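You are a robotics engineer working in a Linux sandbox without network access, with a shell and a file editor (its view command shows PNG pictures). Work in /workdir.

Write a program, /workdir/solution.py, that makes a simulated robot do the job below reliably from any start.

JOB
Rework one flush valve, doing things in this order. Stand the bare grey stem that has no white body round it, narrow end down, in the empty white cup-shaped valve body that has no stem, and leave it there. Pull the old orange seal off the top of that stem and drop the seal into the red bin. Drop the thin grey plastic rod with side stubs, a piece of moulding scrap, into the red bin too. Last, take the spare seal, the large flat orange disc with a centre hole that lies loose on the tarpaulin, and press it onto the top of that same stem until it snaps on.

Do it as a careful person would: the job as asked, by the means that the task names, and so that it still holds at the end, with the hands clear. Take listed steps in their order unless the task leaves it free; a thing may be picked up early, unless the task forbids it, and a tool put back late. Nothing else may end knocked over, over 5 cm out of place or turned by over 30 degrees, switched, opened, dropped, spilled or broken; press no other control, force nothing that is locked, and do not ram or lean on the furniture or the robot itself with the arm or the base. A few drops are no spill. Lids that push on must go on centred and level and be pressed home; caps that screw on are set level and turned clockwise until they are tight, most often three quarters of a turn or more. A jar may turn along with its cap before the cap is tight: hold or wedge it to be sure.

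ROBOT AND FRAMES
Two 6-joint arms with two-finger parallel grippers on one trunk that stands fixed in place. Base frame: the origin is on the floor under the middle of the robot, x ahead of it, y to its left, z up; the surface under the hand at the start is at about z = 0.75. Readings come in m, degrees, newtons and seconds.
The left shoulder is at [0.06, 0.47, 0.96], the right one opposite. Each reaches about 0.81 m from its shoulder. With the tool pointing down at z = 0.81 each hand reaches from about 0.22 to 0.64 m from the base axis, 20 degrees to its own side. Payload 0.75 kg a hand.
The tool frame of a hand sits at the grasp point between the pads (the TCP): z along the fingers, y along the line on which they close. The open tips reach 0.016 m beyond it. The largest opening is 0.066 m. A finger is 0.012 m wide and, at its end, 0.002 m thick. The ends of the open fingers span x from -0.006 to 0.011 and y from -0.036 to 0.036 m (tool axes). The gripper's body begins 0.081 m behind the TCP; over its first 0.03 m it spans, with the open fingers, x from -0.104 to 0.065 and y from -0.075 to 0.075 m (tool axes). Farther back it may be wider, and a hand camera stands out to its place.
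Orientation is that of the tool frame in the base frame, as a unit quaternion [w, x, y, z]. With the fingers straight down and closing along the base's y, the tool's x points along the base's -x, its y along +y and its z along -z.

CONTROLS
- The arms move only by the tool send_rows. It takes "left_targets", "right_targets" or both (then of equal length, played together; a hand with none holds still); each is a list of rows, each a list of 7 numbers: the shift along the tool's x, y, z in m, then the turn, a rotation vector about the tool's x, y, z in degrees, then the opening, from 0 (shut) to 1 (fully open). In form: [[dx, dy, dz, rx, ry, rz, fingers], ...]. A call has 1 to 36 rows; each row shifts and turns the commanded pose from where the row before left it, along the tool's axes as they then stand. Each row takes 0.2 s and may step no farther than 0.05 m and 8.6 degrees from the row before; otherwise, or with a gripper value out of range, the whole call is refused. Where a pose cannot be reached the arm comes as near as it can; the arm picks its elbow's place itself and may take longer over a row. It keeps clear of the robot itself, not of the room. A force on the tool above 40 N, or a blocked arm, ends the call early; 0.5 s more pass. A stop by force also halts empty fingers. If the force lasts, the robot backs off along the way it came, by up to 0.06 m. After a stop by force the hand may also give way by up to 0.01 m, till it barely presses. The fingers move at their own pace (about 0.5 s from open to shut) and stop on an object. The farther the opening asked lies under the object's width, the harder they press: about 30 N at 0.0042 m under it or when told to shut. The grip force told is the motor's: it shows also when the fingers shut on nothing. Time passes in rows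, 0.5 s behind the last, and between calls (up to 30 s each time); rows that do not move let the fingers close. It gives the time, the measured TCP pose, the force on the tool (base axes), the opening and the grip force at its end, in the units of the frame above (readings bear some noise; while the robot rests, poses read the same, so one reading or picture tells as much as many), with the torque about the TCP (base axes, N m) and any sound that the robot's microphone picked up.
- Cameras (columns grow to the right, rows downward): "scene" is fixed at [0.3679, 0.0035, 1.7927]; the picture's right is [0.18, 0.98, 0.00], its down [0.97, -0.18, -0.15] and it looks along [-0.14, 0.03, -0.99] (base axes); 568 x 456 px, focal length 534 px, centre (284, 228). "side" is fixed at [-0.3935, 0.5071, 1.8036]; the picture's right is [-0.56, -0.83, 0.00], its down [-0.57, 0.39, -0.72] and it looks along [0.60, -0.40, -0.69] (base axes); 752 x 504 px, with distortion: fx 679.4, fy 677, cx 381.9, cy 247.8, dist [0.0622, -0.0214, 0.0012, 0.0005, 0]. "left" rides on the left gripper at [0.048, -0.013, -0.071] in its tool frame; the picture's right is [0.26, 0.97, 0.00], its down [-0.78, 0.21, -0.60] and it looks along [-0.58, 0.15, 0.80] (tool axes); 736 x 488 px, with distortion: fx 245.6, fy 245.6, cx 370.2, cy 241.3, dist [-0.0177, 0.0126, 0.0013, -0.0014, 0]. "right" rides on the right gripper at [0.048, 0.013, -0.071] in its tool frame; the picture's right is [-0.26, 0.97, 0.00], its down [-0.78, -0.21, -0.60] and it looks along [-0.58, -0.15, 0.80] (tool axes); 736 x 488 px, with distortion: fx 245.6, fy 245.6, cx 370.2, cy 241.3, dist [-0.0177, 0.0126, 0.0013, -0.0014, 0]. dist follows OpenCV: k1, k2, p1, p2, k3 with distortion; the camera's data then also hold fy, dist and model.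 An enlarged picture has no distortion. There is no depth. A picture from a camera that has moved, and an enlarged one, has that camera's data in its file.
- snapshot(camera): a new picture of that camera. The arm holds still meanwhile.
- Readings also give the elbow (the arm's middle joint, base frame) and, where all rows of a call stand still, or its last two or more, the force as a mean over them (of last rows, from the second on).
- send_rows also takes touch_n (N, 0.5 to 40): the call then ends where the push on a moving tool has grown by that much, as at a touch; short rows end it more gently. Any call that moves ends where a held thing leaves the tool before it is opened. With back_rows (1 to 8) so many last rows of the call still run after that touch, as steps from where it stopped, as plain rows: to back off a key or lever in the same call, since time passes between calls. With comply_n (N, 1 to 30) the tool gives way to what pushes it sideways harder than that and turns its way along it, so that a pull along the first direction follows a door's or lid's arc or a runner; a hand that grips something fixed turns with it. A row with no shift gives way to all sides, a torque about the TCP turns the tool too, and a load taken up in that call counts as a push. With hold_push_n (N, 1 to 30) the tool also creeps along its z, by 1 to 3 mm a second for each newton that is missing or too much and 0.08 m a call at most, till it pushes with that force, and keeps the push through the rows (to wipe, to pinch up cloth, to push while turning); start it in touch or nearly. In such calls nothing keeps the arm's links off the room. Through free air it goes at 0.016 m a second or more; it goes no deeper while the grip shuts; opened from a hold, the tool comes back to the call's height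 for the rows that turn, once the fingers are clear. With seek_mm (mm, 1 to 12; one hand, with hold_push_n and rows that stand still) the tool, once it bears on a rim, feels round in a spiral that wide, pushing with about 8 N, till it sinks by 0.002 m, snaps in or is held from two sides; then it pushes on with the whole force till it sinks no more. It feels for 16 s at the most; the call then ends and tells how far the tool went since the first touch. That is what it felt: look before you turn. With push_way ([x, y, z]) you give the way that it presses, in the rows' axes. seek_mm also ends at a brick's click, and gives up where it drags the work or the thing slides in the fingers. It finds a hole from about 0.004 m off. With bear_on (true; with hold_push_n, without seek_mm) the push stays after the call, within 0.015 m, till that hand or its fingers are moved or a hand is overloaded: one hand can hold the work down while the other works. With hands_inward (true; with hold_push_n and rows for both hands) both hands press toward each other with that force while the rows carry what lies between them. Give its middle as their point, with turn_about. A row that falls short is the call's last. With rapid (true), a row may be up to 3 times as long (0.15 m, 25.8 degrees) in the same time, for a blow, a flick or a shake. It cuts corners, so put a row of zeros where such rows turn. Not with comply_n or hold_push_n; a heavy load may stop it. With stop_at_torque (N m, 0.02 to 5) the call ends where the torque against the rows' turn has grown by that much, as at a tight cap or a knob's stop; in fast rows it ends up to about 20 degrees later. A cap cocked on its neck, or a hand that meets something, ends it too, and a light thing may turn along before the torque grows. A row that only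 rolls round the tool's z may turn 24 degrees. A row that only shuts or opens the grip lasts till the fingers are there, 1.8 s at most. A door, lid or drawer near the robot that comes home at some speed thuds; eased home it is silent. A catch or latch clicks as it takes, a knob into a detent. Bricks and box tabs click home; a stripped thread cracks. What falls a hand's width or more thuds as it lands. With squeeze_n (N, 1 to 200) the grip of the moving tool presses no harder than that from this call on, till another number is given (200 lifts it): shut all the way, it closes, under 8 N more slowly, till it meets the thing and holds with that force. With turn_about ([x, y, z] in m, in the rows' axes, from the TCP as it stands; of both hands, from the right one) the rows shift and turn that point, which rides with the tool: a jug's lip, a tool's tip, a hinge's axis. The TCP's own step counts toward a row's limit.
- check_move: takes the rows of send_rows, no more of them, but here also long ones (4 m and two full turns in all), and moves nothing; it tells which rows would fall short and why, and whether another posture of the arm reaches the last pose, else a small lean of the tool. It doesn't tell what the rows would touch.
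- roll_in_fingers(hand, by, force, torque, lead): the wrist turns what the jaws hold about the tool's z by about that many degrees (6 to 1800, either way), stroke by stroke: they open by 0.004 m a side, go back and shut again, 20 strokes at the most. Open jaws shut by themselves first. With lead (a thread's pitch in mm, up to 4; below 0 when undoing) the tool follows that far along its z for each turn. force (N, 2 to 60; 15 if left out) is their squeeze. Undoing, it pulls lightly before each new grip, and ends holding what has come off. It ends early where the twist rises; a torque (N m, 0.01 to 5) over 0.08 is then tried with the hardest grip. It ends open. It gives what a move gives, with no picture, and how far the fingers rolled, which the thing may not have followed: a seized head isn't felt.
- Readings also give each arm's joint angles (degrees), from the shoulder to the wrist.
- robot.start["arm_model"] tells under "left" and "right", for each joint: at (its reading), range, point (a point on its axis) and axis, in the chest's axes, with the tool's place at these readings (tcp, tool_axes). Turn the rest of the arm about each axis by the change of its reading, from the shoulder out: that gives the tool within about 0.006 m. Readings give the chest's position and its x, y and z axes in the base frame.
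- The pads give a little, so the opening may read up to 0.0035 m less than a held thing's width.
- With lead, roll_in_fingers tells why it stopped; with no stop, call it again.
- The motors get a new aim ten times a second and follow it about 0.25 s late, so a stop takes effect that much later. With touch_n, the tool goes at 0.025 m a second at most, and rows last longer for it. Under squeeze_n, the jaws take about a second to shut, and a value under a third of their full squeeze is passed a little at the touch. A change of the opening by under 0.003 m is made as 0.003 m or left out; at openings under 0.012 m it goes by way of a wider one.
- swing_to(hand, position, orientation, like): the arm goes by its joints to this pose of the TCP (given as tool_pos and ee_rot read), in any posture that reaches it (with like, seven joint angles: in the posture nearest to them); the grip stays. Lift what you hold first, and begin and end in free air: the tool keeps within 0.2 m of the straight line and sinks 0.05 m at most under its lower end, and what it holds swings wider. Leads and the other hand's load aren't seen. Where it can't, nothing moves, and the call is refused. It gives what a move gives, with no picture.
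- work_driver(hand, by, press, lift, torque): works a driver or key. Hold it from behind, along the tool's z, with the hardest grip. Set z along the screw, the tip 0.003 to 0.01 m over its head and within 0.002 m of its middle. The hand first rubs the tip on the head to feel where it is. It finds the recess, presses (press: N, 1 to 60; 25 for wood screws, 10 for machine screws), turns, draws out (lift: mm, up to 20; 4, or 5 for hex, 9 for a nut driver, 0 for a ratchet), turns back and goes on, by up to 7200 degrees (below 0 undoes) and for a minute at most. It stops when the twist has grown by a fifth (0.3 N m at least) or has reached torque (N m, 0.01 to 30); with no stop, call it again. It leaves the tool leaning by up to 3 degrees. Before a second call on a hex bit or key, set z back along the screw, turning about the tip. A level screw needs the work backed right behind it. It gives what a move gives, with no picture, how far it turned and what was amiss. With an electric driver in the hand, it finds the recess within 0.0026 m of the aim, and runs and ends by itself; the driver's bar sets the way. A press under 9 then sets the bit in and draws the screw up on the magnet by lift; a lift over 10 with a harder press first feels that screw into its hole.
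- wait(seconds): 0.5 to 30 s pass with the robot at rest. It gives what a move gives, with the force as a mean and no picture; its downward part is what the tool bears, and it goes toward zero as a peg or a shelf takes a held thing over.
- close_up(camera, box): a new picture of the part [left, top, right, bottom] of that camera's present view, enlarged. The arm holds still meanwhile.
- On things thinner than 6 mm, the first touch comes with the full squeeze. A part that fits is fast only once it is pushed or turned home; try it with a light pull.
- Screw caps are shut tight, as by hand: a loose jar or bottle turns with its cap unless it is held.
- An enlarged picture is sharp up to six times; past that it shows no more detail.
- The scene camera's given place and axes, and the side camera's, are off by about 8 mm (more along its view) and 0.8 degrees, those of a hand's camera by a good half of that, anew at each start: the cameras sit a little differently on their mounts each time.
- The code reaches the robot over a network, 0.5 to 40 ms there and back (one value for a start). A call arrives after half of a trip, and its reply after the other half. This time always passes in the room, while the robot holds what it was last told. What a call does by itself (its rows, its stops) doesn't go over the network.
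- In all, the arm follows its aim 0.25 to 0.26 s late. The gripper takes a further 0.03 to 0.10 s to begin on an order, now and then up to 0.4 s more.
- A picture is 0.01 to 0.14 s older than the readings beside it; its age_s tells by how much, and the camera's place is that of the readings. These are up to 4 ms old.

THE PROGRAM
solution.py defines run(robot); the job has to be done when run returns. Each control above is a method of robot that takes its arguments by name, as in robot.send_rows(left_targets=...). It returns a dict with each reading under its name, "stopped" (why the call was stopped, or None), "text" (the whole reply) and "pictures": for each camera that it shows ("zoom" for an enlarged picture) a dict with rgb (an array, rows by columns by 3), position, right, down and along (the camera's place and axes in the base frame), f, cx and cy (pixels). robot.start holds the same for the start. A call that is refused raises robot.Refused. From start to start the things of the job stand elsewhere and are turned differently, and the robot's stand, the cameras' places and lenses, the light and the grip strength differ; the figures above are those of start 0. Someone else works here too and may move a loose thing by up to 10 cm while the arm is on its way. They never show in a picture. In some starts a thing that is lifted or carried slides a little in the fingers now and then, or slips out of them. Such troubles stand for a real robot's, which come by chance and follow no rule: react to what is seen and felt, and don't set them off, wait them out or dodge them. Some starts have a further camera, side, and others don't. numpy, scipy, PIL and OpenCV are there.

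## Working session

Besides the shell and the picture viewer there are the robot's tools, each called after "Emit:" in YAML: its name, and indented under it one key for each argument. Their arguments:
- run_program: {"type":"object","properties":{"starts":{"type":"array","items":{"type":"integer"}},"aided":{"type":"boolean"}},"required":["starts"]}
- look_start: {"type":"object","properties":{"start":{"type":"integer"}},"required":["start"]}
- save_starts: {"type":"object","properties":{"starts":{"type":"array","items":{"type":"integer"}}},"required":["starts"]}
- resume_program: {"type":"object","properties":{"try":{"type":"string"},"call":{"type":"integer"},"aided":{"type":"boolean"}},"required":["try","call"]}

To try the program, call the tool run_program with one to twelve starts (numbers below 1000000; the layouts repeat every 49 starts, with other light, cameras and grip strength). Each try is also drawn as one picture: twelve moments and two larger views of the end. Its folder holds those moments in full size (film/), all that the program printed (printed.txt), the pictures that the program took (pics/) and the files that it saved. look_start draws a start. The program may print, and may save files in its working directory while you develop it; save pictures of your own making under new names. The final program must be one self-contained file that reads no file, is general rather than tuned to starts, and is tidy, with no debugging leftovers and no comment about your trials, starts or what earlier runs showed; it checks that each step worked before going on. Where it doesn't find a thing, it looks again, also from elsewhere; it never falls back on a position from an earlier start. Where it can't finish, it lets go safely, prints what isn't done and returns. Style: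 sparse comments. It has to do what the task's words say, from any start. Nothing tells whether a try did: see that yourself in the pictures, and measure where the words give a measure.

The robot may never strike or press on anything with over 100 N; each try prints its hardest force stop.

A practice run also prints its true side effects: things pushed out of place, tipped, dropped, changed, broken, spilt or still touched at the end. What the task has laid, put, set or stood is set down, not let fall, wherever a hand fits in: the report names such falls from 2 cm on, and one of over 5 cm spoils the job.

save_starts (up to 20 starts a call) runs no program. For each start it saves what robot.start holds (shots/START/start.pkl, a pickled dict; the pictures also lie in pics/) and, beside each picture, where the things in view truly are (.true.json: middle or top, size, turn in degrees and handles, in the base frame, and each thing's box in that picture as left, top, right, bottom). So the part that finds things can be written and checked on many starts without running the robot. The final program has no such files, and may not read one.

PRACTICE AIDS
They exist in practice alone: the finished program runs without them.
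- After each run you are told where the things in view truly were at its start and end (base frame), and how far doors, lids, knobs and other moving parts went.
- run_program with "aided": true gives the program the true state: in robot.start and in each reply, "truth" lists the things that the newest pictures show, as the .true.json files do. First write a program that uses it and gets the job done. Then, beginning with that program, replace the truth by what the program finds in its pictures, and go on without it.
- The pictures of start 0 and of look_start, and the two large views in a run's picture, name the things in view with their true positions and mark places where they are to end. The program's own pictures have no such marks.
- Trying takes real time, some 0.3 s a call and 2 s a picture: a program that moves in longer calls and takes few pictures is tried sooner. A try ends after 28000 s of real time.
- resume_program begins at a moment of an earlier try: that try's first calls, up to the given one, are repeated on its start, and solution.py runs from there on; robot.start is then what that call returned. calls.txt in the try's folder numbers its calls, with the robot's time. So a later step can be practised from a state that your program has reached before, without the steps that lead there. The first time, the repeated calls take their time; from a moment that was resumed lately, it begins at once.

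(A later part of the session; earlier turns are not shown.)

```bash
cd /workdir && wc -l src/*.py && ls runs | tail -15 && cat tv.sh && cat mk.sh
```

```text
   76 src/a_head.py
  372 src/b_vision.py
  253 src/c_hand.py
  177 src/d_plan.py
  747 src/e_job.py
  119 src/z_debug.py
 1744 total
061_start1154
062_start1128
063_start1154
064_start1182
064_start1183
064_start1186
064_start1187
064_start1188
064_start1190
064_start1192
064_start1193
064_start1194
064_start1199
064_start1203
064_start1210
#!/bin/bash
# ./tv.sh run t0 t1 [grep -v pattern]
awk -v a=$2 -v b=$3 '$1+0>0{t=$1+0} t>=a && t<=b' /workdir/runs/$1/trace.txt | grep -v "${4:-nudge\|ease\|vantage}" | sed 's/ *truth/  truth/; s/ old\[[^]]*\]\/[0-9]*//; s/ rod\[.*//; s/; the commanded pose.*//; s/  */ /g' | cut -c1-150
#!/bin/bash
# ./mk.sh [final|truth|trace] [extra.py]
cd /workdir
cat src/[a-y]_*.py > solution.py
if [ "$1" != final ]; then
  [ "$1" = truth ] && echo "DEBUG_TRUTH = True" >> solution.py || echo "DEBUG_TRUTH = False" >> solution.py
  [ -n "$2" ] && cat $2 >> solution.py
  cat src/z_debug.py >> solution.py
fi
python3 -m py_compile solution.py
```

```bash
cd /workdir && cat src/e_job.py
```

```text
# ---------------------------------------------------------------- the job

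CARRY_HEIGHT = TABLE + 0.385
SEAL_OVER_RIM = SEAL.height - CUP.height
FLOAT_UNDER_SEAL = 0.056
PEG_OVER_FLANGE = SEAL.height - FLANGE.height + SEAL_THICKNESS / 2
RESTING_OVER_PEG = 0.0015 + SEAL_THICKNESS / 2
SHALLOW = 0.008
LOOKOUTS = ((0.36, 0.22), (0.28, 0.1), (0.46, 0.36), (0.22, 0.36), (0.3, 0.55))
TRIES = 12


class Job:
    """The steps. Each can be begun again from wherever a trouble has left things."""

    def __init__(self, robot):
        self.link = Link(robot)
        self.left, self.right = Hand(self.link, "left"), Hand(self.link, "right")
        self.cameras = [name for name in ("scene", "side") if name in robot.start["pictures"]]
        self.seen, self.taken, self.troubles = {}, set(), 0
        self.valve = self.home = None
        self.load = self.held = self.grasp = None
        self.fell = self.snapped = False

    @property
    def crown(self):
        """The round part that the stem has on top."""
        return FLANGE if "old seal" in self.taken and not self.snapped else SEAL

    @property
    def over_rim(self):
        return (self.crown.height - CUP.height) * UP

    # -- getting about

    def rise(self, hand, height=CLEAR_HEIGHT):
        """Go up to a clear height, drawing the arm in where it is too stretched for that."""
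        if hand.place[2] < height - 0.02:
            place = hand.place * FLAT + height * UP
            while hand.stretch(place, hand.axes) > STRETCH:
                place = place - 0.01 * bearing(hand.heading(place))
            hand.move(place + 0.01 * UP)

    def point_down(self, hand):
        """Bring a wrist that is bent past straight back to its usual posture."""
        if hand.past_straight:
            heading = hand.heading(hand.place)
            hand.move(hand.aim + max(0, 1.0 - hand.place[2]) * UP)
            hand.swing(hand.shoulder * FLAT + 0.42 * bearing(heading) + 1.1 * UP, tool(heading, 30))

    def park(self, hand):
        heading = -0.15 * np.sign(hand.shoulder[1])
        place = hand.shoulder * FLAT + 0.25 * bearing(heading) + (CARRY_HEIGHT + 0.01) * UP
        if norm(hand.aim - place) > 0.001:
            self.rise(hand)
            axes = self.carrying_axes(heading) if hand is self.left and self.load == "stem" else tool(heading, 5)
            hand.move(place, axes, step=0.04)

    def pitch_for(self, point, least=10, axis=UP):
        hand = self.left
        for pitch in range(least, 55, 5):
            axes = tilt_to(axis) @ tool(hand.heading(point), pitch)
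            if max(hand.stretch(point + 0.02 * UP - back * axes[:, 2], axes) for back in (0, 0.07)) < STRETCH:
                break
        return pitch

    def enter(self, height):
        hand, grasp = self.left, self.grasp
        self.rise(hand)
        hand.move(grasp.entry + 0.01 * UP, grasp.axes)
        low = grasp.place + 0.03 * UP
        share = np.clip((height - 0.03) / (grasp.entry[2] - low[2]), 0, 1)
        hand.track(low + share * (grasp.entry - low), grasp.axes, np.clip(1.5 * grasp.clearance, 0.02, 0.04), 0.005)

    def leave(self):
        hand, grasp = self.left, self.grasp
        hand.ease()
        hand.track(hand.place + 0.03 * UP, grasp.axes, 0.008, 0.01)
        hand.track(grasp.entry, grasp.axes, np.clip(1.5 * grasp.clearance, 0.02, 0.04), 0.015)

    # -- finding things

    def find(self, name, view):
        if name == "bin":
            return find_bin(view)
        if name in ("stem", "bare stem", "cup"):
            area = BENCH if self.valve is None else around(self.valve, 0.17)
            return first(find_round(view, {"stem": SEAL, "bare stem": FLANGE, "cup": CUP}[name], area))
        fallen = name in self.taken
        area = WIDE_BENCH if fallen else BENCH
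        if name == "sprue":
            things, radius = [rod for rod in find_rods(view, area) if rod.rank > 0.4], 0.012
        else:
            things, radius = find_round(view, SPARE, area), 0.035
            if fallen and painted_share(view, "orange", self.valve + SEAL_OVER_RIM * UP, 0.012) > 0.4:
                return SimpleNamespace(centre=self.valve + SEAL_OVER_RIM * UP, binned=False, clutter=())
        stem = self.find("bare stem", view)
        for thing in things:
            thing.stem, thing.red = stem, painted_share(view, "red", thing.centre, radius)
            thing.binned = thing.red > 0.7
            thing.clutter = clutter_round(view, thing.centre) if fallen or name == "spare" else ()
        binned = [thing for thing in things if thing.binned and fallen and name != "spare"]
        loose = [thing for thing in things if thing.red < (0.25 if name == "sprue" else 0.7)]
        if name != "sprue" and "spare" in self.seen:
            loose.sort(key=lambda disc: norm(disc.centre - self.seen["spare"].centre))
        return first(binned + (loose[1:] if name == "old seal" else loose))

    def views(self, roam):
        """Views of the bench; after repeated troubles the later viewpoints come first."""
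        hand, points = self.left, list(self.cameras)
        if roam and not self.load:
            points += [np.array([x, y, 1.17]) for x, y in LOOKOUTS]
        skip = max(0, self.troubles - 1) % len(points) if roam else 0
        for point in points[skip:] + points[:skip]:
            if isinstance(point, str):
                self.park(hand)
                yield View(self.link.snapshot(point))
            else:
                self.rise(hand)
                hand.move(point, tool(hand.heading(point), 12), step=0.04)
                yield hand.look()

    def glance(self, *names, roam=False):
        """The named things as the fixed cameras show them (None if not); roaming adds the hand's."""
        things = dict.fromkeys(names)
        for view in self.views(roam):
            for name in names:
                things[name] = things[name] or self.find(name, view)
                if things[name]:
                    self.seen[name] = things[name]
            if all(things.values()):
                break
        return list(things.values())

    def survey(self, *names):
        return [need(thing, f"the {name} can't be found")
                for name, thing in zip(names, self.glance(*names, roam=True))]

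    def hover(self, part, guess, axes=None, **how):
        """Look for the stem's top from just above it."""
        hand = self.left
        axes = tool(hand.heading(guess), self.pitch_for(guess, 5)) if axes is None else axes
        self.rise(hand)
        hand.move(guess - 0.07 * axes[:, 2] + (0.02 + SEAL.height - part.height) * UP, axes)
        return hand.locate(part, guess, 0.045, **how)

    def seated(self):
        """The stem's top, if the stem is seen to stand at full depth in the cup."""
        top = self.hover(self.crown, self.valve + self.over_rim)
        if not top:
            top = self.hover(self.crown, self.survey("stem" if self.crown is SEAL else "bare stem")[0].centre)
        rim = top and self.left.locate(CUP, top.centre - self.over_rim, 0.012, 0.3, tilt="known")
        if rim and norm(top.centre - self.over_rim - rim.centre) < 0.02:
            self.valve = top.centre - self.over_rim
            return top
        return None

    def valve_top(self):
        return need(self.seated(), "the stem does not stand in the cup").centre

    # -- holding by a rim

    def note_held(self, part, centre, axis=UP):
        hand = self.left
        self.held = SimpleNamespace(part=part, offset=hand.axes.T @ (centre - hand.place), axis=hand.axes.T @ axis)

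    def look_at_held(self, span=0.012):
        """Look at the rim in the left hand and note how it lies in the fingers."""
        hand, held = self.left, self.held
        found = hand.locate(held.part, hand.place + hand.axes @ held.offset, span, 0.45, hand.axes @ held.axis, "free")
        if found:
            self.note_held(held.part, found.centre, found.axis)
        return found

    def held_seal(self, span=0.012):
        need(self.left.holding and self.left.gap > 0.045, "the seal has left the fingers")
        return need(self.look_at_held(span), "the seal does not lie right in the fingers")

    def level_pose(self, centre, axes):
        """The tool pose, nearest to these axes, that holds the seal level at this centre."""
        axes = tilt_to(axes @ self.held.axis).T @ axes
        return centre - axes @ self.held.offset, axes

    def carrying_axes(self, heading):
        return self.level_pose(UP, tool(heading, degrees_between(self.held.axis, -UP)))[1]

    def grip_top(self, part, guess, axes, shallow=0.0, **how):
        """Take the standing stem by the rim of its seal or flange, that much nearer to the fingertips."""
        hand = self.left
        hand.opening = 1
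        found = need(self.hover(part, guess, axes, **how), "the stem is not where it was")
        for back, slack in ((0.05, 0.002), (0.027, 0.0012)):
            hand.track(found.centre - axes @ (PAD + [0, 0, back]), axes, 0.015, slack)
            found = need(hand.locate(part, found.centre, 0.012, **how), "the stem has moved")
        hand.track(found.centre - axes @ (PAD + [0, 0, shallow]), axes, 0.006, 0.001 + 0.001 * UP)
        hand.fingers(0)
        self.note_held(part, found.centre, how.get("axis", UP))
        self.grasp = SimpleNamespace(place=hand.place, axes=axes, entry=hand.place + 0.05 * UP, clearance=0)
        need(0.05 < hand.gap < 0.061, "the stem is not in the fingers")
        return found.centre

    def let_go_top(self):
        """Open and draw back with the rim kept midway between the fingers, as a pad could catch and lift it."""
        hand = self.left
        hand.ease()
        self.load = None
        hand.fingers(1)
        axes, floor = hand.axes, np.inf
        rim = hand.place + axes @ self.held.offset
        for _ in range(12):
            found = hand.locate(self.held.part, rim, 0.012, 0.35, tilt="known")
            if not found:
                break
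            rim, floor = found.centre, min(floor, found.centre[2])
            _, aside, depth = axes.T @ (rim - hand.place)
            lifted = rim[2] - floor
            if depth > 0.012 and lifted < 0.002:
                break
            advance = lifted + 0.002 if lifted > 0.002 else -0.008 * (abs(aside) < 0.0012)
            hand.track(hand.place + axes @ [0, aside, advance], axes, 0.005, 0.0008 + 0.001 * UP)
        hand.track(hand.place - 0.025 * axes[:, 2] + 0.01 * UP, axes, 0.008, 0.006)

    # -- the stem

    def stand_stem(self):
        if self.load:
            cup, = self.survey("cup")
            rim = self.look_at_cup(cup.centre)
        elif self.valve is not None and self.seated():
            return
        else:
            rim = self.lift_stem()
        self.insert(rim)
        self.valve_top()

    def lift_stem(self):
        """Lift the stem clear of everything; returns the cup's rim."""
        hand = self.left
        stem, cup = (thing.centre for thing in self.survey("stem", "cup"))
        heading = hand.heading(stem)
        for pitch in range(self.pitch_for(stem + 0.015 * bearing(heading)), 60, 5):
            lifted = stem * FLAT + CARRY_HEIGHT * UP
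            while hand.stretch(lifted, tool(heading, pitch)) > STRETCH:
                lifted = lifted - 0.01 * bearing(heading)
            passes = off_segment(cup, stem, lifted) > min(0.085, norm((cup - stem) * FLAT) - 0.005)
            if passes and hand.stretch(cup * FLAT + CARRY_HEIGHT * UP, tool(hand.heading(cup), pitch)) < STRETCH:
                break
        rim, lean = self.look_at_cup(cup, pitch), hand.lean
        self.grip_top(SEAL, stem, tool(heading, pitch))
        self.load = "stem"
        self.grasp.entry = lifted
        hand.move(hand.place + 0.035 * UP, step=0.01)
        hand.move(lifted)
        again = self.look_at_cup(rim)
        if norm(again - rim) > 0.02:
            return again
        hand.lean = lean
        return rim

    def look_at_cup(self, guess, pitch=None):
        """The cup's rim, seen from above it or, with the stem in the hand, from beside it."""
        hand = self.left
        heading = hand.heading(guess)
        if self.load:
            axes = self.carrying_axes(heading)
            above = guess * FLAT + CARRY_HEIGHT * UP + 0.09 * bearing(heading + np.pi / 2)
        else:
            axes, above = tool(heading, pitch), guess * FLAT + CLEAR_HEIGHT * UP
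        corners = guess + box_points((-0.045, 0.045), (-0.045, 0.045), (-0.11, 0))
        for back in np.arange(0, 0.25, 0.02):
            place = above - back * bearing(heading)
            view = hand.view(hand.picture, place, axes)
            if view.inside(view.project(corners)).all():
                break
        hand.move(place, axes)
        rim = need(hand.locate(CUP, guess, 0.04, 0.5), "the cup is not where it was").centre
        if not self.load:
            hand.track(place + (rim - guess) * FLAT, axes, 0.03, 0.006)
            rim = need(hand.locate(CUP, rim, 0.012, 0.5), "the cup has moved").centre
        return rim

    def insert(self, rim):
        hand = self.left
        axes, seat = self.carrying_axes(hand.heading(rim)), rim + self.over_rim
        hand.move(seat * FLAT + CARRY_HEIGHT * UP, axes)
        gripped = self.held.axis
        self.held_seal()
        if degrees_between(gripped, self.held.axis) < 3:
            self.held.axis = gripped
        place, axes = self.level_pose(seat, axes)
        hand.track(place + 0.14 * UP, axes, 0.015, 0.0015 + 0.005 * UP)
        hand.track(place + 0.04 * UP, axes, 0.015, 0.0015 + 0.005 * UP)
        self.settle(seat, axes)

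    def settle(self, top, axes, came=np.zeros(3)):
        """Let the held stem down into the hole in the cup's floor; where it misses, lift it and aim anew.

        A cup that has tipped against the stem is righted by going back the way that it came."""
        hand, aside = self.left, np.zeros(3)
        for k in range(10):
            hand.bear_down(top + aside - axes @ self.held.offset, axes, 6)
            held = self.look_at_held()
            proud = (hand.place + hand.axes @ self.held.offset - top)[2]
            if proud < (0.006 if held else 0.002) and not (held and degrees_between(held.axis, UP) > 5):
                self.valve = top - self.over_rim
                return self.let_go_top()
            hand.ease()
            hand.track(hand.place + 0.012 * UP, axes, 0.006, 0.003)
            self.look_at_held()
            rim = hand.locate(CUP, top - self.over_rim, 0.02, 0.25, tilt="known")
            if rim and abs(rim.centre + self.over_rim - top)[2] < 0.006:
                top = rim.centre * FLAT + top[2] * UP
            else:
                top = top - 0.02 * came
            aside = 0.003 * np.sqrt(k) * bearing(2.4 * k)
            place, axes = self.level_pose(top + aside + 0.022 * UP, axes)
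            hand.track(place, axes, 0.005, 0.001 + 0.002 * UP)
        raise Trouble("the stem does not go home in the cup")

    # -- the old seal

    def slide_valve(self, top, spot):
< truncated lines 325-430 >
...     entry = place * FLAT + (CLEAR_HEIGHT + 0.02) * UP
        while hand.stretch(entry, axes) > STRETCH:
            entry = entry + 0.01 * towards
        self.rise(hand, CLEAR_HEIGHT + 0.02)
        hand.move(entry, axes)
        hand.move(place + 0.008 * UP)
        need(not bin_has_moved(View(self.link.snapshot("scene")), reject_bin), "the bin has moved")
        need(hand.holding, "the fingers are empty")
        self.load = None
        hand.fingers(1)
        hand.move(entry + 0.02 * UP)

    def scrap(self, name, take):
        if self.troubles or not self.load:
            self.survey("bin")
        if not self.load:
            piece, = self.survey(name)
            if piece.binned:
                return
            take(name, piece)
        self.drop_in_bin()
        piece = self.find(name, first(self.views(roam=False)))
        need(not piece or piece.binned, f"the {name} has missed the bin")

    def bin_seal(self):
        self.scrap("old seal", self.take_seal)

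    def bin_sprue(self):
        self.scrap("sprue", self.take_sprue)

    # -- flat things

    def pinch(self, name, centre):
        hand = self.left
        hand.fingers(0)
        self.grasp.place = hand.place
        self.note_held(SEAL, centre)
        need(hand.holding, f"the {name} is not in the fingers")
        self.load = name
        self.taken.add(name)

    def let_go_flat(self):
        self.left.ease(0)
        self.load = None
        self.left.fingers(self.grasp.gap / FULL_GAP)
        self.leave()

    def locate_sprue(self, rod, span):
        for found in find_rods(self.left.zoom(rod.centre, 0.06 + span), around(rod.centre, 0.06 + span), 0.04):
            found.axis = found.axis * np.sign(found.axis @ rod.axis)
            unseen = max(0, SPRUE_LENGTH - found.length) / 2
            found.centre += found.axis * np.clip((rod.centre - found.centre) @ found.axis, -unseen, unseen)
            if norm(found.centre - rod.centre) < span and degrees_between(found.axis, rod.axis) < 10:
                return found
        raise Trouble("the sprue is not where it was")

    def take_sprue(self, name, guess):
        hand = self.left
        place = guess.centre * FLAT + CLEAR_HEIGHT * UP
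        while hand.stretch(place, tool(hand.heading(place), 0)) > STRETCH:
            place = place - 0.01 * bearing(hand.heading(place))
        hand.move(place, tool(hand.heading(place), 0))
        rod = self.locate_sprue(guess, 0.045)
        shift = rod.centre - guess.centre
        room = Room(self.seen["bin"], guess.stem.centre if guess.stem else self.valve - shift, guess.clutter, shift)
        self.grasp = grasp = room.choose(hand, rod_grasps(hand, rod, room))
        need(grasp.clearance > 0, "there is no room to take the sprue")
        hand.opening = grasp.gap / FULL_GAP
        self.enter(0.08)
        for height, span in ((0.035, 0.025), (0.018, 0.012)):
            rod = self.locate_sprue(rod, span)
            place = rod.centre + grasp.from_rod
            hand.track(place + height * UP, grasp.axes, 0.012, 0.0015 + 0.003 * UP)
        hand.touch_down(place, grasp.axes)
        if grasp.rake is not None:
            hand.track(hand.place + grasp.rake, grasp.axes, 0.005, 0.005)
            self.leave()
            raise Trouble("the sprue had to be raked into the open first")
        self.pinch(name, rod.centre)
        self.leave()

    def take_seal(self, name, disc):
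        """Take a loose seal from the table, or from the stem's top if it has fallen there."""
        hand, centre = self.left, disc.centre
        if centre[2] > TABLE + CUP.height:
            disc = need(self.hover(SEAL, centre, tilt="free"), f"the {name} is not where it was")
            axes = tilt_to(disc.axis) @ tool(hand.heading(centre), self.pitch_for(centre, axis=disc.axis))
            self.grip_top(SEAL, disc.centre, axes, SHALLOW, axis=disc.axis, tilt="free")
            self.load = name
            self.taken.add(name)
            self.leave()
            return
        shift = (self.valve - disc.stem.centre) * FLAT if disc.stem else np.zeros(3)
        if norm(shift) > 0.035:
            self.valve, shift = self.valve - shift, np.zeros(3)
        room, centre = Room(self.seen["bin"], self.valve - shift, disc.clutter, shift), centre + shift
        above = self.valve + (SEAL_OVER_RIM + 0.06) * UP
        least = next((pitch for pitch in range(-5, 25, 5) if hand.reaches(above, tool(hand.heading(above), pitch))), 25)
        self.grasp = room.choose(hand, disc_grasps(hand, centre, (least, least + 5, least + 10)))
        if self.grasp.clearance < 0.012:
            centre = self.draw_out(name, centre, room, least)
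            self.grasp = room.choose(hand, disc_grasps(hand, centre, (least, least + 5, least + 10)))
        self.pinch_seal(name, centre)
        self.leave()

    def pinch_seal(self, name, centre):
        hand, grasp = self.left, self.grasp
        need(grasp.clearance > 0, f"there is no room to take the {name}")
        hand.opening = 1
        self.enter(0.12)
        for height, span, slack in ((0.06, 0.045, 0.003), (0.03, 0.015, 0.002), (0.016, 0.01, 0.001)):
            centre = need(hand.locate(SPARE, centre, span), f"the {name} is not where it was").centre
            place = centre - SPARE.height * UP + grasp.offset
            hand.track(place + height * UP, grasp.axes, 0.012, slack + 0.003 * UP)
        hand.touch_down(place, grasp.axes)
        self.pinch(name, centre)

    def draw_out(self, name, centre, room, pitch):
        """A leaning hand holds a seal by the fingers' corners only, so it just brings it low into the open."""
        hand = self.left
        self.grasp = grasp = room.choose(hand, disc_grasps(hand, centre, range(-45, 51, 5)))
        if grasp.clearance < 0.012 and norm((centre - self.valve) * FLAT) < 0.13:
            top = self.valve_top()
            self.slide_valve(top, top + out_of_the_way(room, hand, centre))
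            raise Trouble(f"the valve had to be slid away from the {name} first")
        shift = into_the_open(room, hand, grasp, centre, pitch)
        self.pinch_seal(name, centre)
        hand.track(grasp.place + 0.008 * UP, grasp.axes, slack=0.003)
        hand.track(grasp.place + 0.008 * UP + shift, grasp.axes, 0.008, 0.004)
        grasp.entry = room.way_in(hand, grasp.place + shift + 0.03 * UP, grasp.axes, grasp.gap)[1]
        grasp.place = grasp.place + shift
        hand.bear_down(grasp.place, grasp.axes, 4)
        need(hand.holding, f"the {name} has left the fingers")
        self.let_go_flat()
        return centre + shift

    # -- the spare seal

    def vantage(self, flange, height, share):
        """The nearest pose at this height from which that share of the flange shows past seal and fingers."""
        hand = self.left
        place, axes = self.level_pose(flange + height * UP, tool(hand.heading(flange), 0))
        view, fingers = hand.view(hand.picture, place, axes), finger_points(hand.gap)
        clear = np.pad(np.ones(view.size[::-1] - 12, "f4"), 6)
        shapes = [fingers[side * fingers[:, 1] > 0] @ axes.T + place for side in (-1, 1)]
        for shape in (*shapes, flange + height * UP + circle(0.03, 24)):
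            cv2.fillConvexPoly(clear, cv2.convexHull(view.project(shape).astype("i4")), 0)

        def cost(shift):
            shown = sample(clear, view.project(flange - shift + circle(0.026 + height / 10, 48))).mean()
            return norm(shift) + max(0, share - shown) + 5 * max(0, hand.stretch(place + shift, axes) - STRETCH)

        shifts = [far * bearing(k * np.pi / 18) for far in np.arange(0.02, 0.15, 0.005) for k in range(36)]
        return place + min(shifts, key=cost), axes

    def approach_peg(self):
        """Look at the bare stem past the held seal, from nearer each time."""
        hand, flange = self.left, self.valve + self.over_rim
        self.rise(hand, CLEAR_HEIGHT + 0.02)
        self.held_seal()
        hand.move(*self.vantage(flange, 0.095, 0.9))
        flange = need(hand.locate(FLANGE, flange, 0.04, 0.5), "the stem is not where it was").centre
        self.held_seal()
        for height, share in ((0.05, 0.85), (0.042, 0.62)):
            hand.track(*self.vantage(flange, height, share), 0.02, 0.003)
            found = share > 0.8 and hand.locate(FLANGE, flange, 0.012, 0.65)
            found = found or hand.locate(FLANGE, flange, 0.012, 0.55 * share, tilt="known")
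            need(found or share < 0.8, "the stem has moved")
            flange = found.centre if found else flange
        self.valve = flange - self.over_rim
        return flange + PEG_OVER_FLANGE * UP

    def press_on(self, peg):
        """Land the seal's hole on the peg till it sinks onto it, then press; False if it is upside down."""
        hand = self.left
        axes, drift, refusals = tool(hand.heading(peg), 0), np.zeros(3), 0
        for landing in range(20):
            for gap in (0.006, 0.0035)[landing > 0:]:
                above = peg - drift + (RESTING_OVER_PEG + gap) * UP
                hand.track(*self.level_pose(above, axes), 0.012, 0.0006 + 0.0006 * UP)
                found = find_peg(self.held_seal(0.003), peg[2])
                need(found or gap < 0.006, "the peg is not seen under the seal")
                peg = found.centre if found else peg
            place, axes = self.level_pose(peg - drift + RESTING_OVER_PEG * UP, axes)
            free = hand.bear_down(place, axes, 6, until="snap")
            seal = self.held_seal(0.003)
            if not has_sunk(seal):
                peg = peg * FLAT + (seal.centre[2] - RESTING_OVER_PEG) * UP
                miss = off_peg(seal, peg[2])
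                drift = np.clip(drift + 0.4 * miss, -0.0015, 0.0015)
                if norm(miss) < 0.002:
                    hand.push(free + 14, "snap")
                    seal = self.held_seal(0.003)
            if has_sunk(seal):
                hand.push(free + 27 + 3 * refusals, "snap")
            hand.ease()
            if "snap" in self.link.heard:
                return True
            refusals += has_sunk(seal) and has_sunk(self.held_seal(0.003))
            if refusals > (0 if self.fell else 3):
                return False
        raise Trouble("the spare seal does not snap on")

    def turn_over(self):
        """Take the seal off the peg with the hand leaning back, stand it on edge and lay it over."""
        hand, top = self.left, self.valve + SEAL_OVER_RIM * UP
        self.let_go_top()
        for swivel in np.radians(range(0, 121, 15)):
            axes = tool(hand.heading(top) + swivel, -35)
            if hand.reaches(top + 0.025 * UP - 0.07 * axes[:, 2], axes):
                break
        self.grip_top(SEAL, top, axes, SHALLOW)
        self.load = "spare"
        self.leave()
        room = Room(self.seen["bin"], top, self.seen["spare"].clutter)
        self.grasp = grasp = room.choose(hand, disc_grasps(hand, top + 0.15 * bearing(0.5), [48]))
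        need(grasp.clearance > 0, "there is no room to turn the spare seal over")
        self.enter(0.06)
        hand.bear_down(grasp.place + 0.02 * UP, grasp.axes, 5)
        arc = [SEAL_RADIUS * (np.cos(a) * bearing(grasp.heading) + np.sin(a) * UP)
               for a in np.radians(np.minimum(range(83, 171, 5), 155))]
        self.load, edge = None, hand.place - arc[0] - 0.001 * UP
        for centre in arc:
            hand.nudge((edge + centre - hand.place) * (FLAT if hand.force[2] > 18 else 1), grasp.axes)
        self.let_go_flat()

    def fit_spare(self):
        if not self.snapped:
            if self.load:
                self.fell = self.fell or not self.look_at_held()
                self.put_back()
            self.take_seal("spare", *self.survey("spare"))
            peg = self.approach_peg()
            self.link.heard = ""
            try:
                if not self.press_on(peg):
                    self.turn_over()
                    raise Trouble("the spare seal was upside down")
            finally:
                if "snap" in self.link.heard:
                    self.snapped, self.load = True, None
            self.let_go_top()
        self.slide_home()

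    # -- beginning, troubles and the end

    def prepare(self):
        for hand in (self.right, self.left):
            hand.calibrate()
            self.park(hand)
            if hand.mount.fit < 0.8:
                hand.calibrate()

    def recover(self):
        """Get both hands clear. What the left one carries stays in it, but a stem goes back into its cup."""
        hand = self.left
        if not hand.holding or (self.load != "sprue" and hand.gap < 0.045):
            self.fell, self.load = self.fell or self.load == "spare", None
        hand.ease()
        self.point_down(hand)
        if hand.holding and not self.load and hand.place[2] > TABLE + CUP.height:
            self.let_go_top()
        if self.load == "stem":
            hand.track(hand.place * FLAT + CARRY_HEIGHT * UP, hand.axes, 0.015, 0.02)
        elif hand.place[2] < TABLE + SEAL.height:
            if not self.load and hand.holding:
                hand.fingers(1)
            if hand.place[2] < TABLE + FLANGE.height - 0.02 and norm((hand.place - self.grasp.place) * FLAT) < 0.17:
                self.leave()
            else:
                hand.track(hand.place + 0.05 * UP, hand.axes, 0.01, 0.01)
        self.rise(hand)
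        if not self.load:
            hand.fingers(1)
        self.withdraw_right()
        if self.load == "stem" and self.valve is not None:
            self.stand_stem()

    def put_back(self):
        self.enter(0.03)
        self.left.bear_down(self.grasp.place, self.grasp.axes, 4)
        if self.grasp.place[2] > TABLE + CUP.height:
            self.let_go_top()
        else:
            self.let_go_flat()

    def finish(self):
        if self.load:
            self.put_back()
        self.park(self.left)

    def attempt(self, step, troubled=False):
        for self.troubles in range(TRIES):
            try:
                if troubled or self.troubles:
                    self.recover()
                step()
                return True
            except Trouble as trouble:
                print(f"Trouble: {trouble}.")
        return False


def run(robot):
    job = Job(robot)
    steps = [("getting ready", job.prepare),
             ("standing the stem in its body", job.stand_stem),
             ("pulling the old seal off", job.pull_seal),
             ("dropping the old seal into the bin", job.bin_seal),
             ("sliding the valve back to its place", job.slide_home),
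             ("dropping the sprue into the bin", job.bin_sprue),
             ("pressing the spare seal on", job.fit_spare)]
    while steps and job.attempt(steps[0][1]):
        steps.pop(0)
    left_over = [name for name, _ in steps]
    if not job.attempt(job.finish, troubled=bool(steps)):
        left_over.append("taking the hands away")
    print("Not done: " + "; ".join(left_over) + "." if left_over else "Done.")
```

```bash
cd /workdir && sed -n 322,432p src/e_job.py
```

```text
    # -- the old seal

    def slide_valve(self, top, spot):
        """Lead the cup along the table by its stem, gripped along the way so that it can't swing."""
        hand, way = self.left, unit((spot - top) * FLAT)
        self.home = top if self.home is None else self.home

        def awkwardness(swivel, pitch):
            axes = tool(hand.heading((top + spot) / 2) + np.radians(swivel), pitch)
            stretch = max(hand.stretch(end + 0.02 * UP - back * axes[:, 2], axes)
                          for end, back in ((top, 0.07), (top, 0), (spot, 0.03), (spot, 0)))
            across = norm(np.cross(axes[:, 1], way))
            return 50 * max(0, stretch - STRETCH) + across ** 2 + abs(pitch - 10) / 100 + abs(swivel) / 500, axes

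        axes = min((awkwardness(*pose) for pose in product(range(-90, 91, 10), range(0, 50, 5))),
                   key=lambda option: option[0])[1]
        top = self.grip_top(self.crown, top, axes, SHALLOW)
        self.load, shift = "stem", (spot - top) * FLAT
        # It is eased up only while moving: an aim wound up at rest would jerk it out of the cup's hole.
        for place in np.linspace(hand.place, hand.place + shift, int(norm(shift) / 0.005) + 2)[1:]:
            hand.nudge(place + 0.0015 * UP - hand.place, axes)
        self.settle(top + shift, axes, way)
        return self.valve_top()

    def hold_float(self, top):
        hand = self.right
        heading = hand.heading(top)

        def pose(back):
            axes = tool(hand.heading(top), 82)
            return (top - FLOAT_UNDER_SEAL * UP - axes @ PAD
                    - back * (bearing(hand.heading(top)) - 0.3 * UP)), axes

        hand.move(top - 0.3 * bearing(heading) + 0.1 * UP, tool(heading, 35), step=0.04)
        hand.swing(*pose(0.15))
        hand.move(*pose(0.11))
        for back, span in ((0.075, 0.06), (0.05, 0.02), (0.038, 0.012)):
            found = need(hand.locate(SEAL_FROM_BELOW, top, span, 0.35), "the right hand can't see the stem")
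            need(abs((found.centre - top) @ hand.axes[:, 2]) < 0.006 + span / 3, "the stem is not where it was")
            top = found.centre
            hand.track(*pose(back), 0.012, 0.0015 + 0.006 * UP)
        hand.track(*pose(0.004), 0.007, 0.002 + 0.006 * UP)
        hand.fingers(0)
        need(0.047 < hand.gap < 0.056, "the right hand has missed the float")

    def withdraw_right(self):
        hand = self.right
        if hand.past_straight:
            back = -bearing(hand.heading(hand.place))
            hand.ease()
            hand.fingers(1)
            height = hand.place[2]
            for _ in range(6):
                hand.nudge(0.01 * back + np.clip(height + 0.004 - hand.place[2], 0, 0.012) * UP)
            hand.move(hand.aim + 0.07 * back + 0.06 * UP)
            self.point_down(hand)
        self.park(hand)

    def pull_seal(self):
        """The right hand holds the stem down while the left one pulls."""
        if "old seal" in self.taken:
            return
        left, right = self.left, self.right
        reject_bin, = self.survey("bin")
        spare, rod = self.glance("spare", "sprue")
        loose = [(spare.centre, 0.03)] if spare else []
        loose += [(rod.centre + s * rod.axis, 0.005) for s in np.linspace(-0.05, 0.05, 5)] if rod else []
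        top = self.valve_top()
        spot = work_spot(Room(reject_bin, top), left, right, loose)
        if norm(spot - top) > 0.015:
            top = self.slide_valve(top, spot)
        self.hold_float(top)
        self.grip_top(SEAL, top, tool(left.heading(top), self.pitch_for(top)))
        self.link.heard, seal_start, float_start = "", left.place[2], right.place[2]
        try:
            right.nudge(-0.03 * UP)
            for _ in range(40):
                if "pop" in self.link.heard or left.place[2] - seal_start > 0.008:
                    break
                left.nudge(0.003 * UP)
                if right.place[2] > float_start + 0.001 and norm(right.force) < 34:
                    right.nudge(-0.006 * UP)
        finally:
            if "pop" in self.link.heard:
                self.load = "old seal"
                self.taken.add(self.load)
        need(self.load, "the old seal does not come off")
        left.track(left.place + 0.03 * UP, left.axes, 0.01, 0.01)
        self.rise(left, CLEAR_HEIGHT + 0.03)
        self.withdraw_right()

    def slide_home(self):
        top = self.valve_top()
        if self.home is not None and norm((top - self.home) * FLAT) > 0.018:
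            top = self.slide_valve(top, self.home * FLAT + top[2] * UP)
            need(norm((top - self.home) * FLAT) < 0.03, "the valve is not back in its place")

    # -- the bin

    def drop_in_bin(self):
        hand, reject_bin = self.left, self.seen["bin"]
        towards = unit((hand.shoulder - reject_bin.centre) * FLAT)
        target = reject_bin.centre + 0.035 * towards + (BIN_SIZE[2] + 0.055) * UP
        for pitch in range(25, 60, 5):
            axes = tool(hand.heading(target), pitch)
            place = target - axes @ self.held.offset * FLAT
            if hand.stretch(place, axes) < STRETCH:
                break
        entry = place * FLAT + (CLEAR_HEIGHT + 0.02) * UP
        while hand.stretch(entry, axes) > STRETCH:
            entry = entry + 0.01 * towards
```

```bash
cd /workdir && cat src/a_head.py src/c_hand.py
```

```text
"""Rework one flush valve: stem into its body, old seal and sprue into the bin, spare seal on."""
from collections import namedtuple
from copy import copy
from itertools import product
from types import SimpleNamespace

import cv2
import numpy as np
from scipy.ndimage import map_coordinates
from scipy.optimize import least_squares
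from scipy.spatial import cKDTree
from scipy.spatial.transform import Rotation

UP = np.array([0, 0, 1.0])
FLAT = np.array([1, 1, 0.0])
TABLE = 0.75
BENCH = ((0.16, -0.42), (0.76, 0.50))
WIDE_BENCH = ((0.16, -0.42), (0.80, 0.80))

# Round parts: outline as (radius, height) about a centre, that centre's height, and colour.
Round = namedtuple("Round", "outline height paint")
DISC = ((0.0283, 0.00175), (0.029, 0.0009), (0.029, -0.0009), (0.0283, -0.00175))
SEAL = Round(DISC, 0.235, "orange")
SEAL_FROM_BELOW = Round(DISC, 0.235, "red")
SPARE = Round(DISC, 0.002, "orange")
FLANGE = Round(((0.029, 0), (0.0295, -0.001), (0.0295, -0.003)), 0.212, "pale")
CUP = Round(((0.0385, 0), (0.039, -0.001), (0.039, -0.012), (0.0328, -0.013), (0.0328, -0.105),
             (0.025, -0.118)), 0.118, "pale")
SEAL_RADIUS, SEAL_THICKNESS = 0.029, 0.0035
PEG_RADIUS, COLLAR_RADIUS = 0.006, 0.0095
SPRUE_LENGTH, SPRUE_RADIUS = 0.099, 0.003
BIN_SIZE = np.array([0.20, 0.26, 0.125])


class Trouble(Exception):
    """A step did not go as it should."""


def need(found, trouble):
    if not found:
        raise Trouble(trouble)
    return found


def first(things):
    return next(iter(things), None)


def norm(v):
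    return float(np.linalg.norm(v))


def unit(v):
    return np.asarray(v, float) / np.linalg.norm(v)


def turn(rotvec):
    return Rotation.from_rotvec(rotvec).as_matrix()


def rotvec(matrix):
    return Rotation.from_matrix(matrix).as_rotvec()


def bearing(angle):
    return np.array([np.cos(angle), np.sin(angle), 0])


def tilt_to(axis):
    side = np.cross(UP, axis)
    return turn(side / max(norm(side), 1e-12) * np.arctan2(norm(side), axis[2]))


def degrees_between(a, b):
    return np.degrees(np.arccos(np.clip(unit(a) @ unit(b), -1, 1)))


# ---------------------------------------------------------------- moving

UPPER_ARM, FOREARM, WRIST, CRANK = 0.3058, 0.30, 0.20, 11.23
STRETCH = 0.57
PAD = np.array([0.003, 0, 0])
TIP, FULL_GAP = 0.016, 0.066


def tool(heading, pitch):
    """Tool axes that lean from straight down toward a heading (radians) by pitch (degrees)."""
    return turn(heading * UP) @ turn([0, -np.radians(pitch), 0]) @ np.diag([-1.0, 1, -1])


def posture(shoulder, place, axes):
    """Where elbow and wrist lie for a tool pose, and how far the arm is stretched and bent."""
    wrist = place - WRIST * axes[:, 2]
    span = wrist - shoulder
    out, stretch = unit(span * FLAT), norm(span)
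    cosine = (stretch ** 2 + UPPER_ARM ** 2 - FOREARM ** 2) / (2 * stretch * UPPER_ARM)
    upper = np.arctan2(span @ out, span[2]) - np.arccos(min(cosine, 1))
    elbow = shoulder + UPPER_ARM * (np.sin(upper) * out + np.cos(upper) * UP)
    hinge = np.cross(wrist - elbow, axes[:, 2])
    return SimpleNamespace(
        wrist=wrist, elbow=elbow, stretch=stretch, heading=np.arctan2(out[1], out[0]),
        upper=np.degrees(upper), lower=degrees_between(wrist - elbow, UP),
        bend=degrees_between(wrist - elbow, axes[:, 2]),
        twist=degrees_between(hinge, np.cross(UP, out)), roll=degrees_between(hinge, axes[:, 1]))


class Link:
    """Calls the robot, and keeps its newest readings and the sounds that it has heard."""

    def __init__(self, robot):
        self.robot, self.readings, self.heard = robot, robot.start, ""

    def call(self, control, **arguments):
        try:
            reply = getattr(self.robot, control)(**arguments)
        except self.robot.Refused as refusal:
            raise Trouble(f"{control} was refused: {refusal}") from None
        if "left_tool_pos" in reply:
            self.readings = reply
        self.heard += "".join(line for line in reply["text"].splitlines() if line.startswith("heard"))
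        return reply

    def snapshot(self, camera):
        return self.call("snapshot", camera=camera)["pictures"][camera]

    def close_up(self, camera, box):
        return self.call("close_up", camera=camera, box=[int(edge) for edge in box])["pictures"]["zoom"]


class Hand:
    """One arm. Its joints stick and sag, so exact moves go in short steps against the readings."""

    def __init__(self, link, side):
        self.link, self.side = link, side
        start = link.robot.start
        self.shoulder = np.add(start["chest position"], start["arm_model"][side]["point"][1])
        self.picture = start["pictures"][side]
        self.aim, self.aim_axes = self.place, self.read_axes
        self.opening = min(1.0, self.gap / FULL_GAP)
        self.lean = np.eye(3)
        camera = View(self.picture)
        self.mount = SimpleNamespace(axes=self.axes.T @ camera.axes, fit=0,
                                     place=self.axes.T @ (camera.place - self.place))

    @property
    def place(self):
        return np.array(self.link.readings[self.side + "_tool_pos"])

    @property
    def force(self):
        return np.array(self.link.readings[self.side + "_contact_force"])

    @property
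    def gap(self):
        return self.link.readings[self.side + "_finger_gap"]

    @property
    def read_axes(self):
        w, x, y, z = self.link.readings[self.side + "_ee_rot"]
        return Rotation.from_quat([x, y, z, w]).as_matrix()

    @property
    def axes(self):
        """The true tool axes: the read ones, put right by what the camera saw of level things."""
        return self.lean @ self.read_axes

    @property
    def holding(self):
        return self.opening == 0 and self.gap > 0.001

    @property
    def past_straight(self):
        return self.link.readings[self.side + "_joint angles"][5] < 5

    def heading(self, point):
        return np.arctan2(point[1] - self.shoulder[1], point[0] - self.shoulder[0])

    def stretch(self, place, axes):
        return posture(self.shoulder, place, axes).stretch

    def reaches(self, place, axes):
        arm = posture(self.shoulder, place, axes)
        return arm.stretch < STRETCH and arm.bend < 116

    def start_afresh(self, trouble=None):
        """After a stop, or a pose out of reach, the robot's rows go on from where the arm has got to."""
        self.aim, self.aim_axes = self.place, self.read_axes
        need(not trouble, f"the {self.side} arm {trouble}")

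    def check(self, reply):
        if reply["stopped"]:
            self.start_afresh("was stopped: " + reply["stopped"])

    def send(self, rows):
        for k in range(0, len(rows), 36):
            self.check(self.link.call("send_rows", **{self.side + "_targets": rows[k:k + 36]}))

    def command(self, aim, aim_axes, step=0.03):
        """Go straight to an aim. The tool turns the short way as seen from the arm, which swings round too."""
        shift, sweep = aim - self.aim, (self.heading(aim) - self.heading(self.aim)) * UP
        start, spin = self.aim_axes, rotvec(self.aim_axes.T @ turn(-sweep) @ aim_axes)
        count = int(max(norm(shift) / step, np.degrees(norm(start.T @ sweep + spin)) / 6,
                        np.degrees(norm(sweep) + norm(spin)) / 8)) + 1
        rows = []
        for share in np.arange(1, count + 1) / count:
            before, self.aim_axes = self.aim_axes, turn(share * sweep) @ start @ turn(share * spin)
            rows.append([*map(float, before.T @ shift / count),
                         *map(float, np.degrees(rotvec(before.T @ self.aim_axes))), float(self.opening)])
        self.aim = np.array(aim, float)
        self.send(rows)

    def move(self, place, axes=None, step=0.03):
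        step = min(step, 0.015) if self.holding else step
        self.command(place, self.aim_axes if axes is None else self.lean.T @ axes, step)
        short = max(norm(self.aim - self.place), 0.25 * norm(rotvec(self.aim_axes.T @ self.read_axes)))
        if short > 0.022:
            self.start_afresh(short > 0.04 and "falls short")

    def nudge(self, shift, axes=None):
        spin = np.zeros(3) if axes is None else rotvec(axes @ self.axes.T)
        self.command(self.aim + shift, turn(0.6 * spin) @ self.aim_axes, 0.012)
        if norm(self.aim - self.place) > 0.075:
            self.start_afresh("does not follow")

    def track(self, place, axes, step=0.008, slack=0.0012):
        """Follow a straight line in steps and come to rest within slack of its end."""
        start = self.place
        count = int(norm(place - start) / step) + 1
        for i in range(1, count + 16):
            error = start + (place - start) * min(1, i / count) - self.place
            if i > count:
                near = abs(error) < slack
                if near.all() and norm(rotvec(axes @ self.axes.T)) < 0.012:
                    return
                error = error * np.where(near, 0.4, 1)
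            self.nudge(error, axes)

    def bear_down(self, contact, axes, force, until=None):
        """Sink onto what lies at the contact point and push; returns the unloaded force reading."""
        free = min(self.force[2], 14)
        for _ in range(60):
            height = self.place[2] - contact[2]
            if height > 0.006:
                free = max(free, self.force[2]) if self.force[2] < 16 else free
            free = max(free, 4)
            if self.force[2] > free + force or norm(self.force) > 37 or (until and until in self.link.heard):
                return free
            if height < -0.025:
                break
            steer = 0.7 if self.force[2] < free + 3 else 0
            self.nudge(steer * (contact - self.place) * FLAT - np.clip(height / 3, 0.002, 0.008) * UP,
                       axes if steer else None)
        raise Trouble("nothing was felt under the hand")

    def push(self, force, until):
        """Press straight down till a sound is heard or the force reads this much."""
        for _ in range(30):
            if until in self.link.heard or self.force[2] > force or norm(self.force) > 37:
                return
            self.nudge(-0.002 * UP)

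    def ease(self, rest=6):
        """Take a downward push off without lifting."""
        for _ in range(20):
            if self.force[2] < rest:
                return
            self.nudge(np.clip(0.0004 * self.force[2], 0.002, 0.008) * UP)

    def touch_down(self, contact, axes):
        self.bear_down(contact, axes, 5)
        self.ease(0)

    def swing(self, place, axes):
        """Go by the joints, which may carry the wrist through its straight position."""
        arm = posture(self.shoulder, place, axes)
        like = [np.degrees(arm.heading) * (-1 if self.side == "left" else 1), arm.upper - CRANK, 0,
                arm.lower - arm.upper + CRANK, 0, degrees_between(axes[:, 2], UP) - arm.lower, 0]
        x, y, z, w = map(float, Rotation.from_matrix(axes).as_quat())
        reply = self.link.call("swing_to", hand=self.side, position=[*map(float, place)],
                               orientation=[w, x, y, z], like=[*map(float, like)])
        self.aim, self.aim_axes = np.array(place), axes
        self.check(reply)

    def fingers(self, opening):
        self.opening = opening
        self.send([[0, 0, 0, 0, 0, 0, float(opening)]] * 4)

    def view(self, picture, place=None, axes=None):
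        place, axes = (self.place, self.axes) if place is None else (place, axes)
        return View(picture, axes @ self.mount.axes, place + axes @ self.mount.place)

    def look(self):
        return self.view(self.link.snapshot(self.side))

    def zoom(self, point, radius):
        whole = self.view(self.picture)
        ray = unit(point - whole.place)
        across = unit(np.cross(ray, whole.axes[:, 1]))
        a = np.linspace(0, 2 * np.pi, 13)[:, None]
        uv = whole.project(point + radius * (np.cos(a) * across + np.sin(a) * np.cross(ray, across)))
        low = np.clip(uv.min(0), 0, whole.size - 40)
        high = np.clip(uv.max(0), low + 40, whole.size)
        return self.view(self.link.close_up(self.side, (*low, *high)))

    def locate(self, part, guess, span, least=0.6, axis=UP, tilt="level"):
        """A round part near the guess. Its tilt is "known", "free", or "level" and so shows the hand's lean."""
        depth = part.outline[-1][1]
        view = self.zoom(guess + 0.35 * depth * UP, span + part.outline[1][0] - 0.2 * depth + 0.003)
        found = locate_round(view, part, guess, span, axis, {"known": 5, "level": 3, "free": 0}[tilt])
        if found is None or found.fit < least or degrees_between(found.axis, axis) > (30 if tilt == "free" else 9):
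            return None
        found.view = view
        if tilt == "level":
            correction = tilt_to(found.axis).T
            self.lean = correction @ self.lean
            found.centre = self.place + correction @ (found.centre - self.place)
        return found

    def calibrate(self):
        left, top = self.picture["cx"] - (140 if self.side == "left" else 160), self.picture["cy"] - 141
        views, gaps = [], []
        for opening in (0.3, 1):
            self.fingers(opening)
            view = View(self.link.close_up(self.side, (left, top, left + 300, top + 200)))
            view.axes, view.place = self.read_axes.T @ view.axes, self.read_axes.T @ (view.place - self.place)
            views.append(view)
            gaps.append(self.gap)
        self.mount = max(self.mount, fit_mount(views, gaps), key=lambda mount: mount.fit)
```

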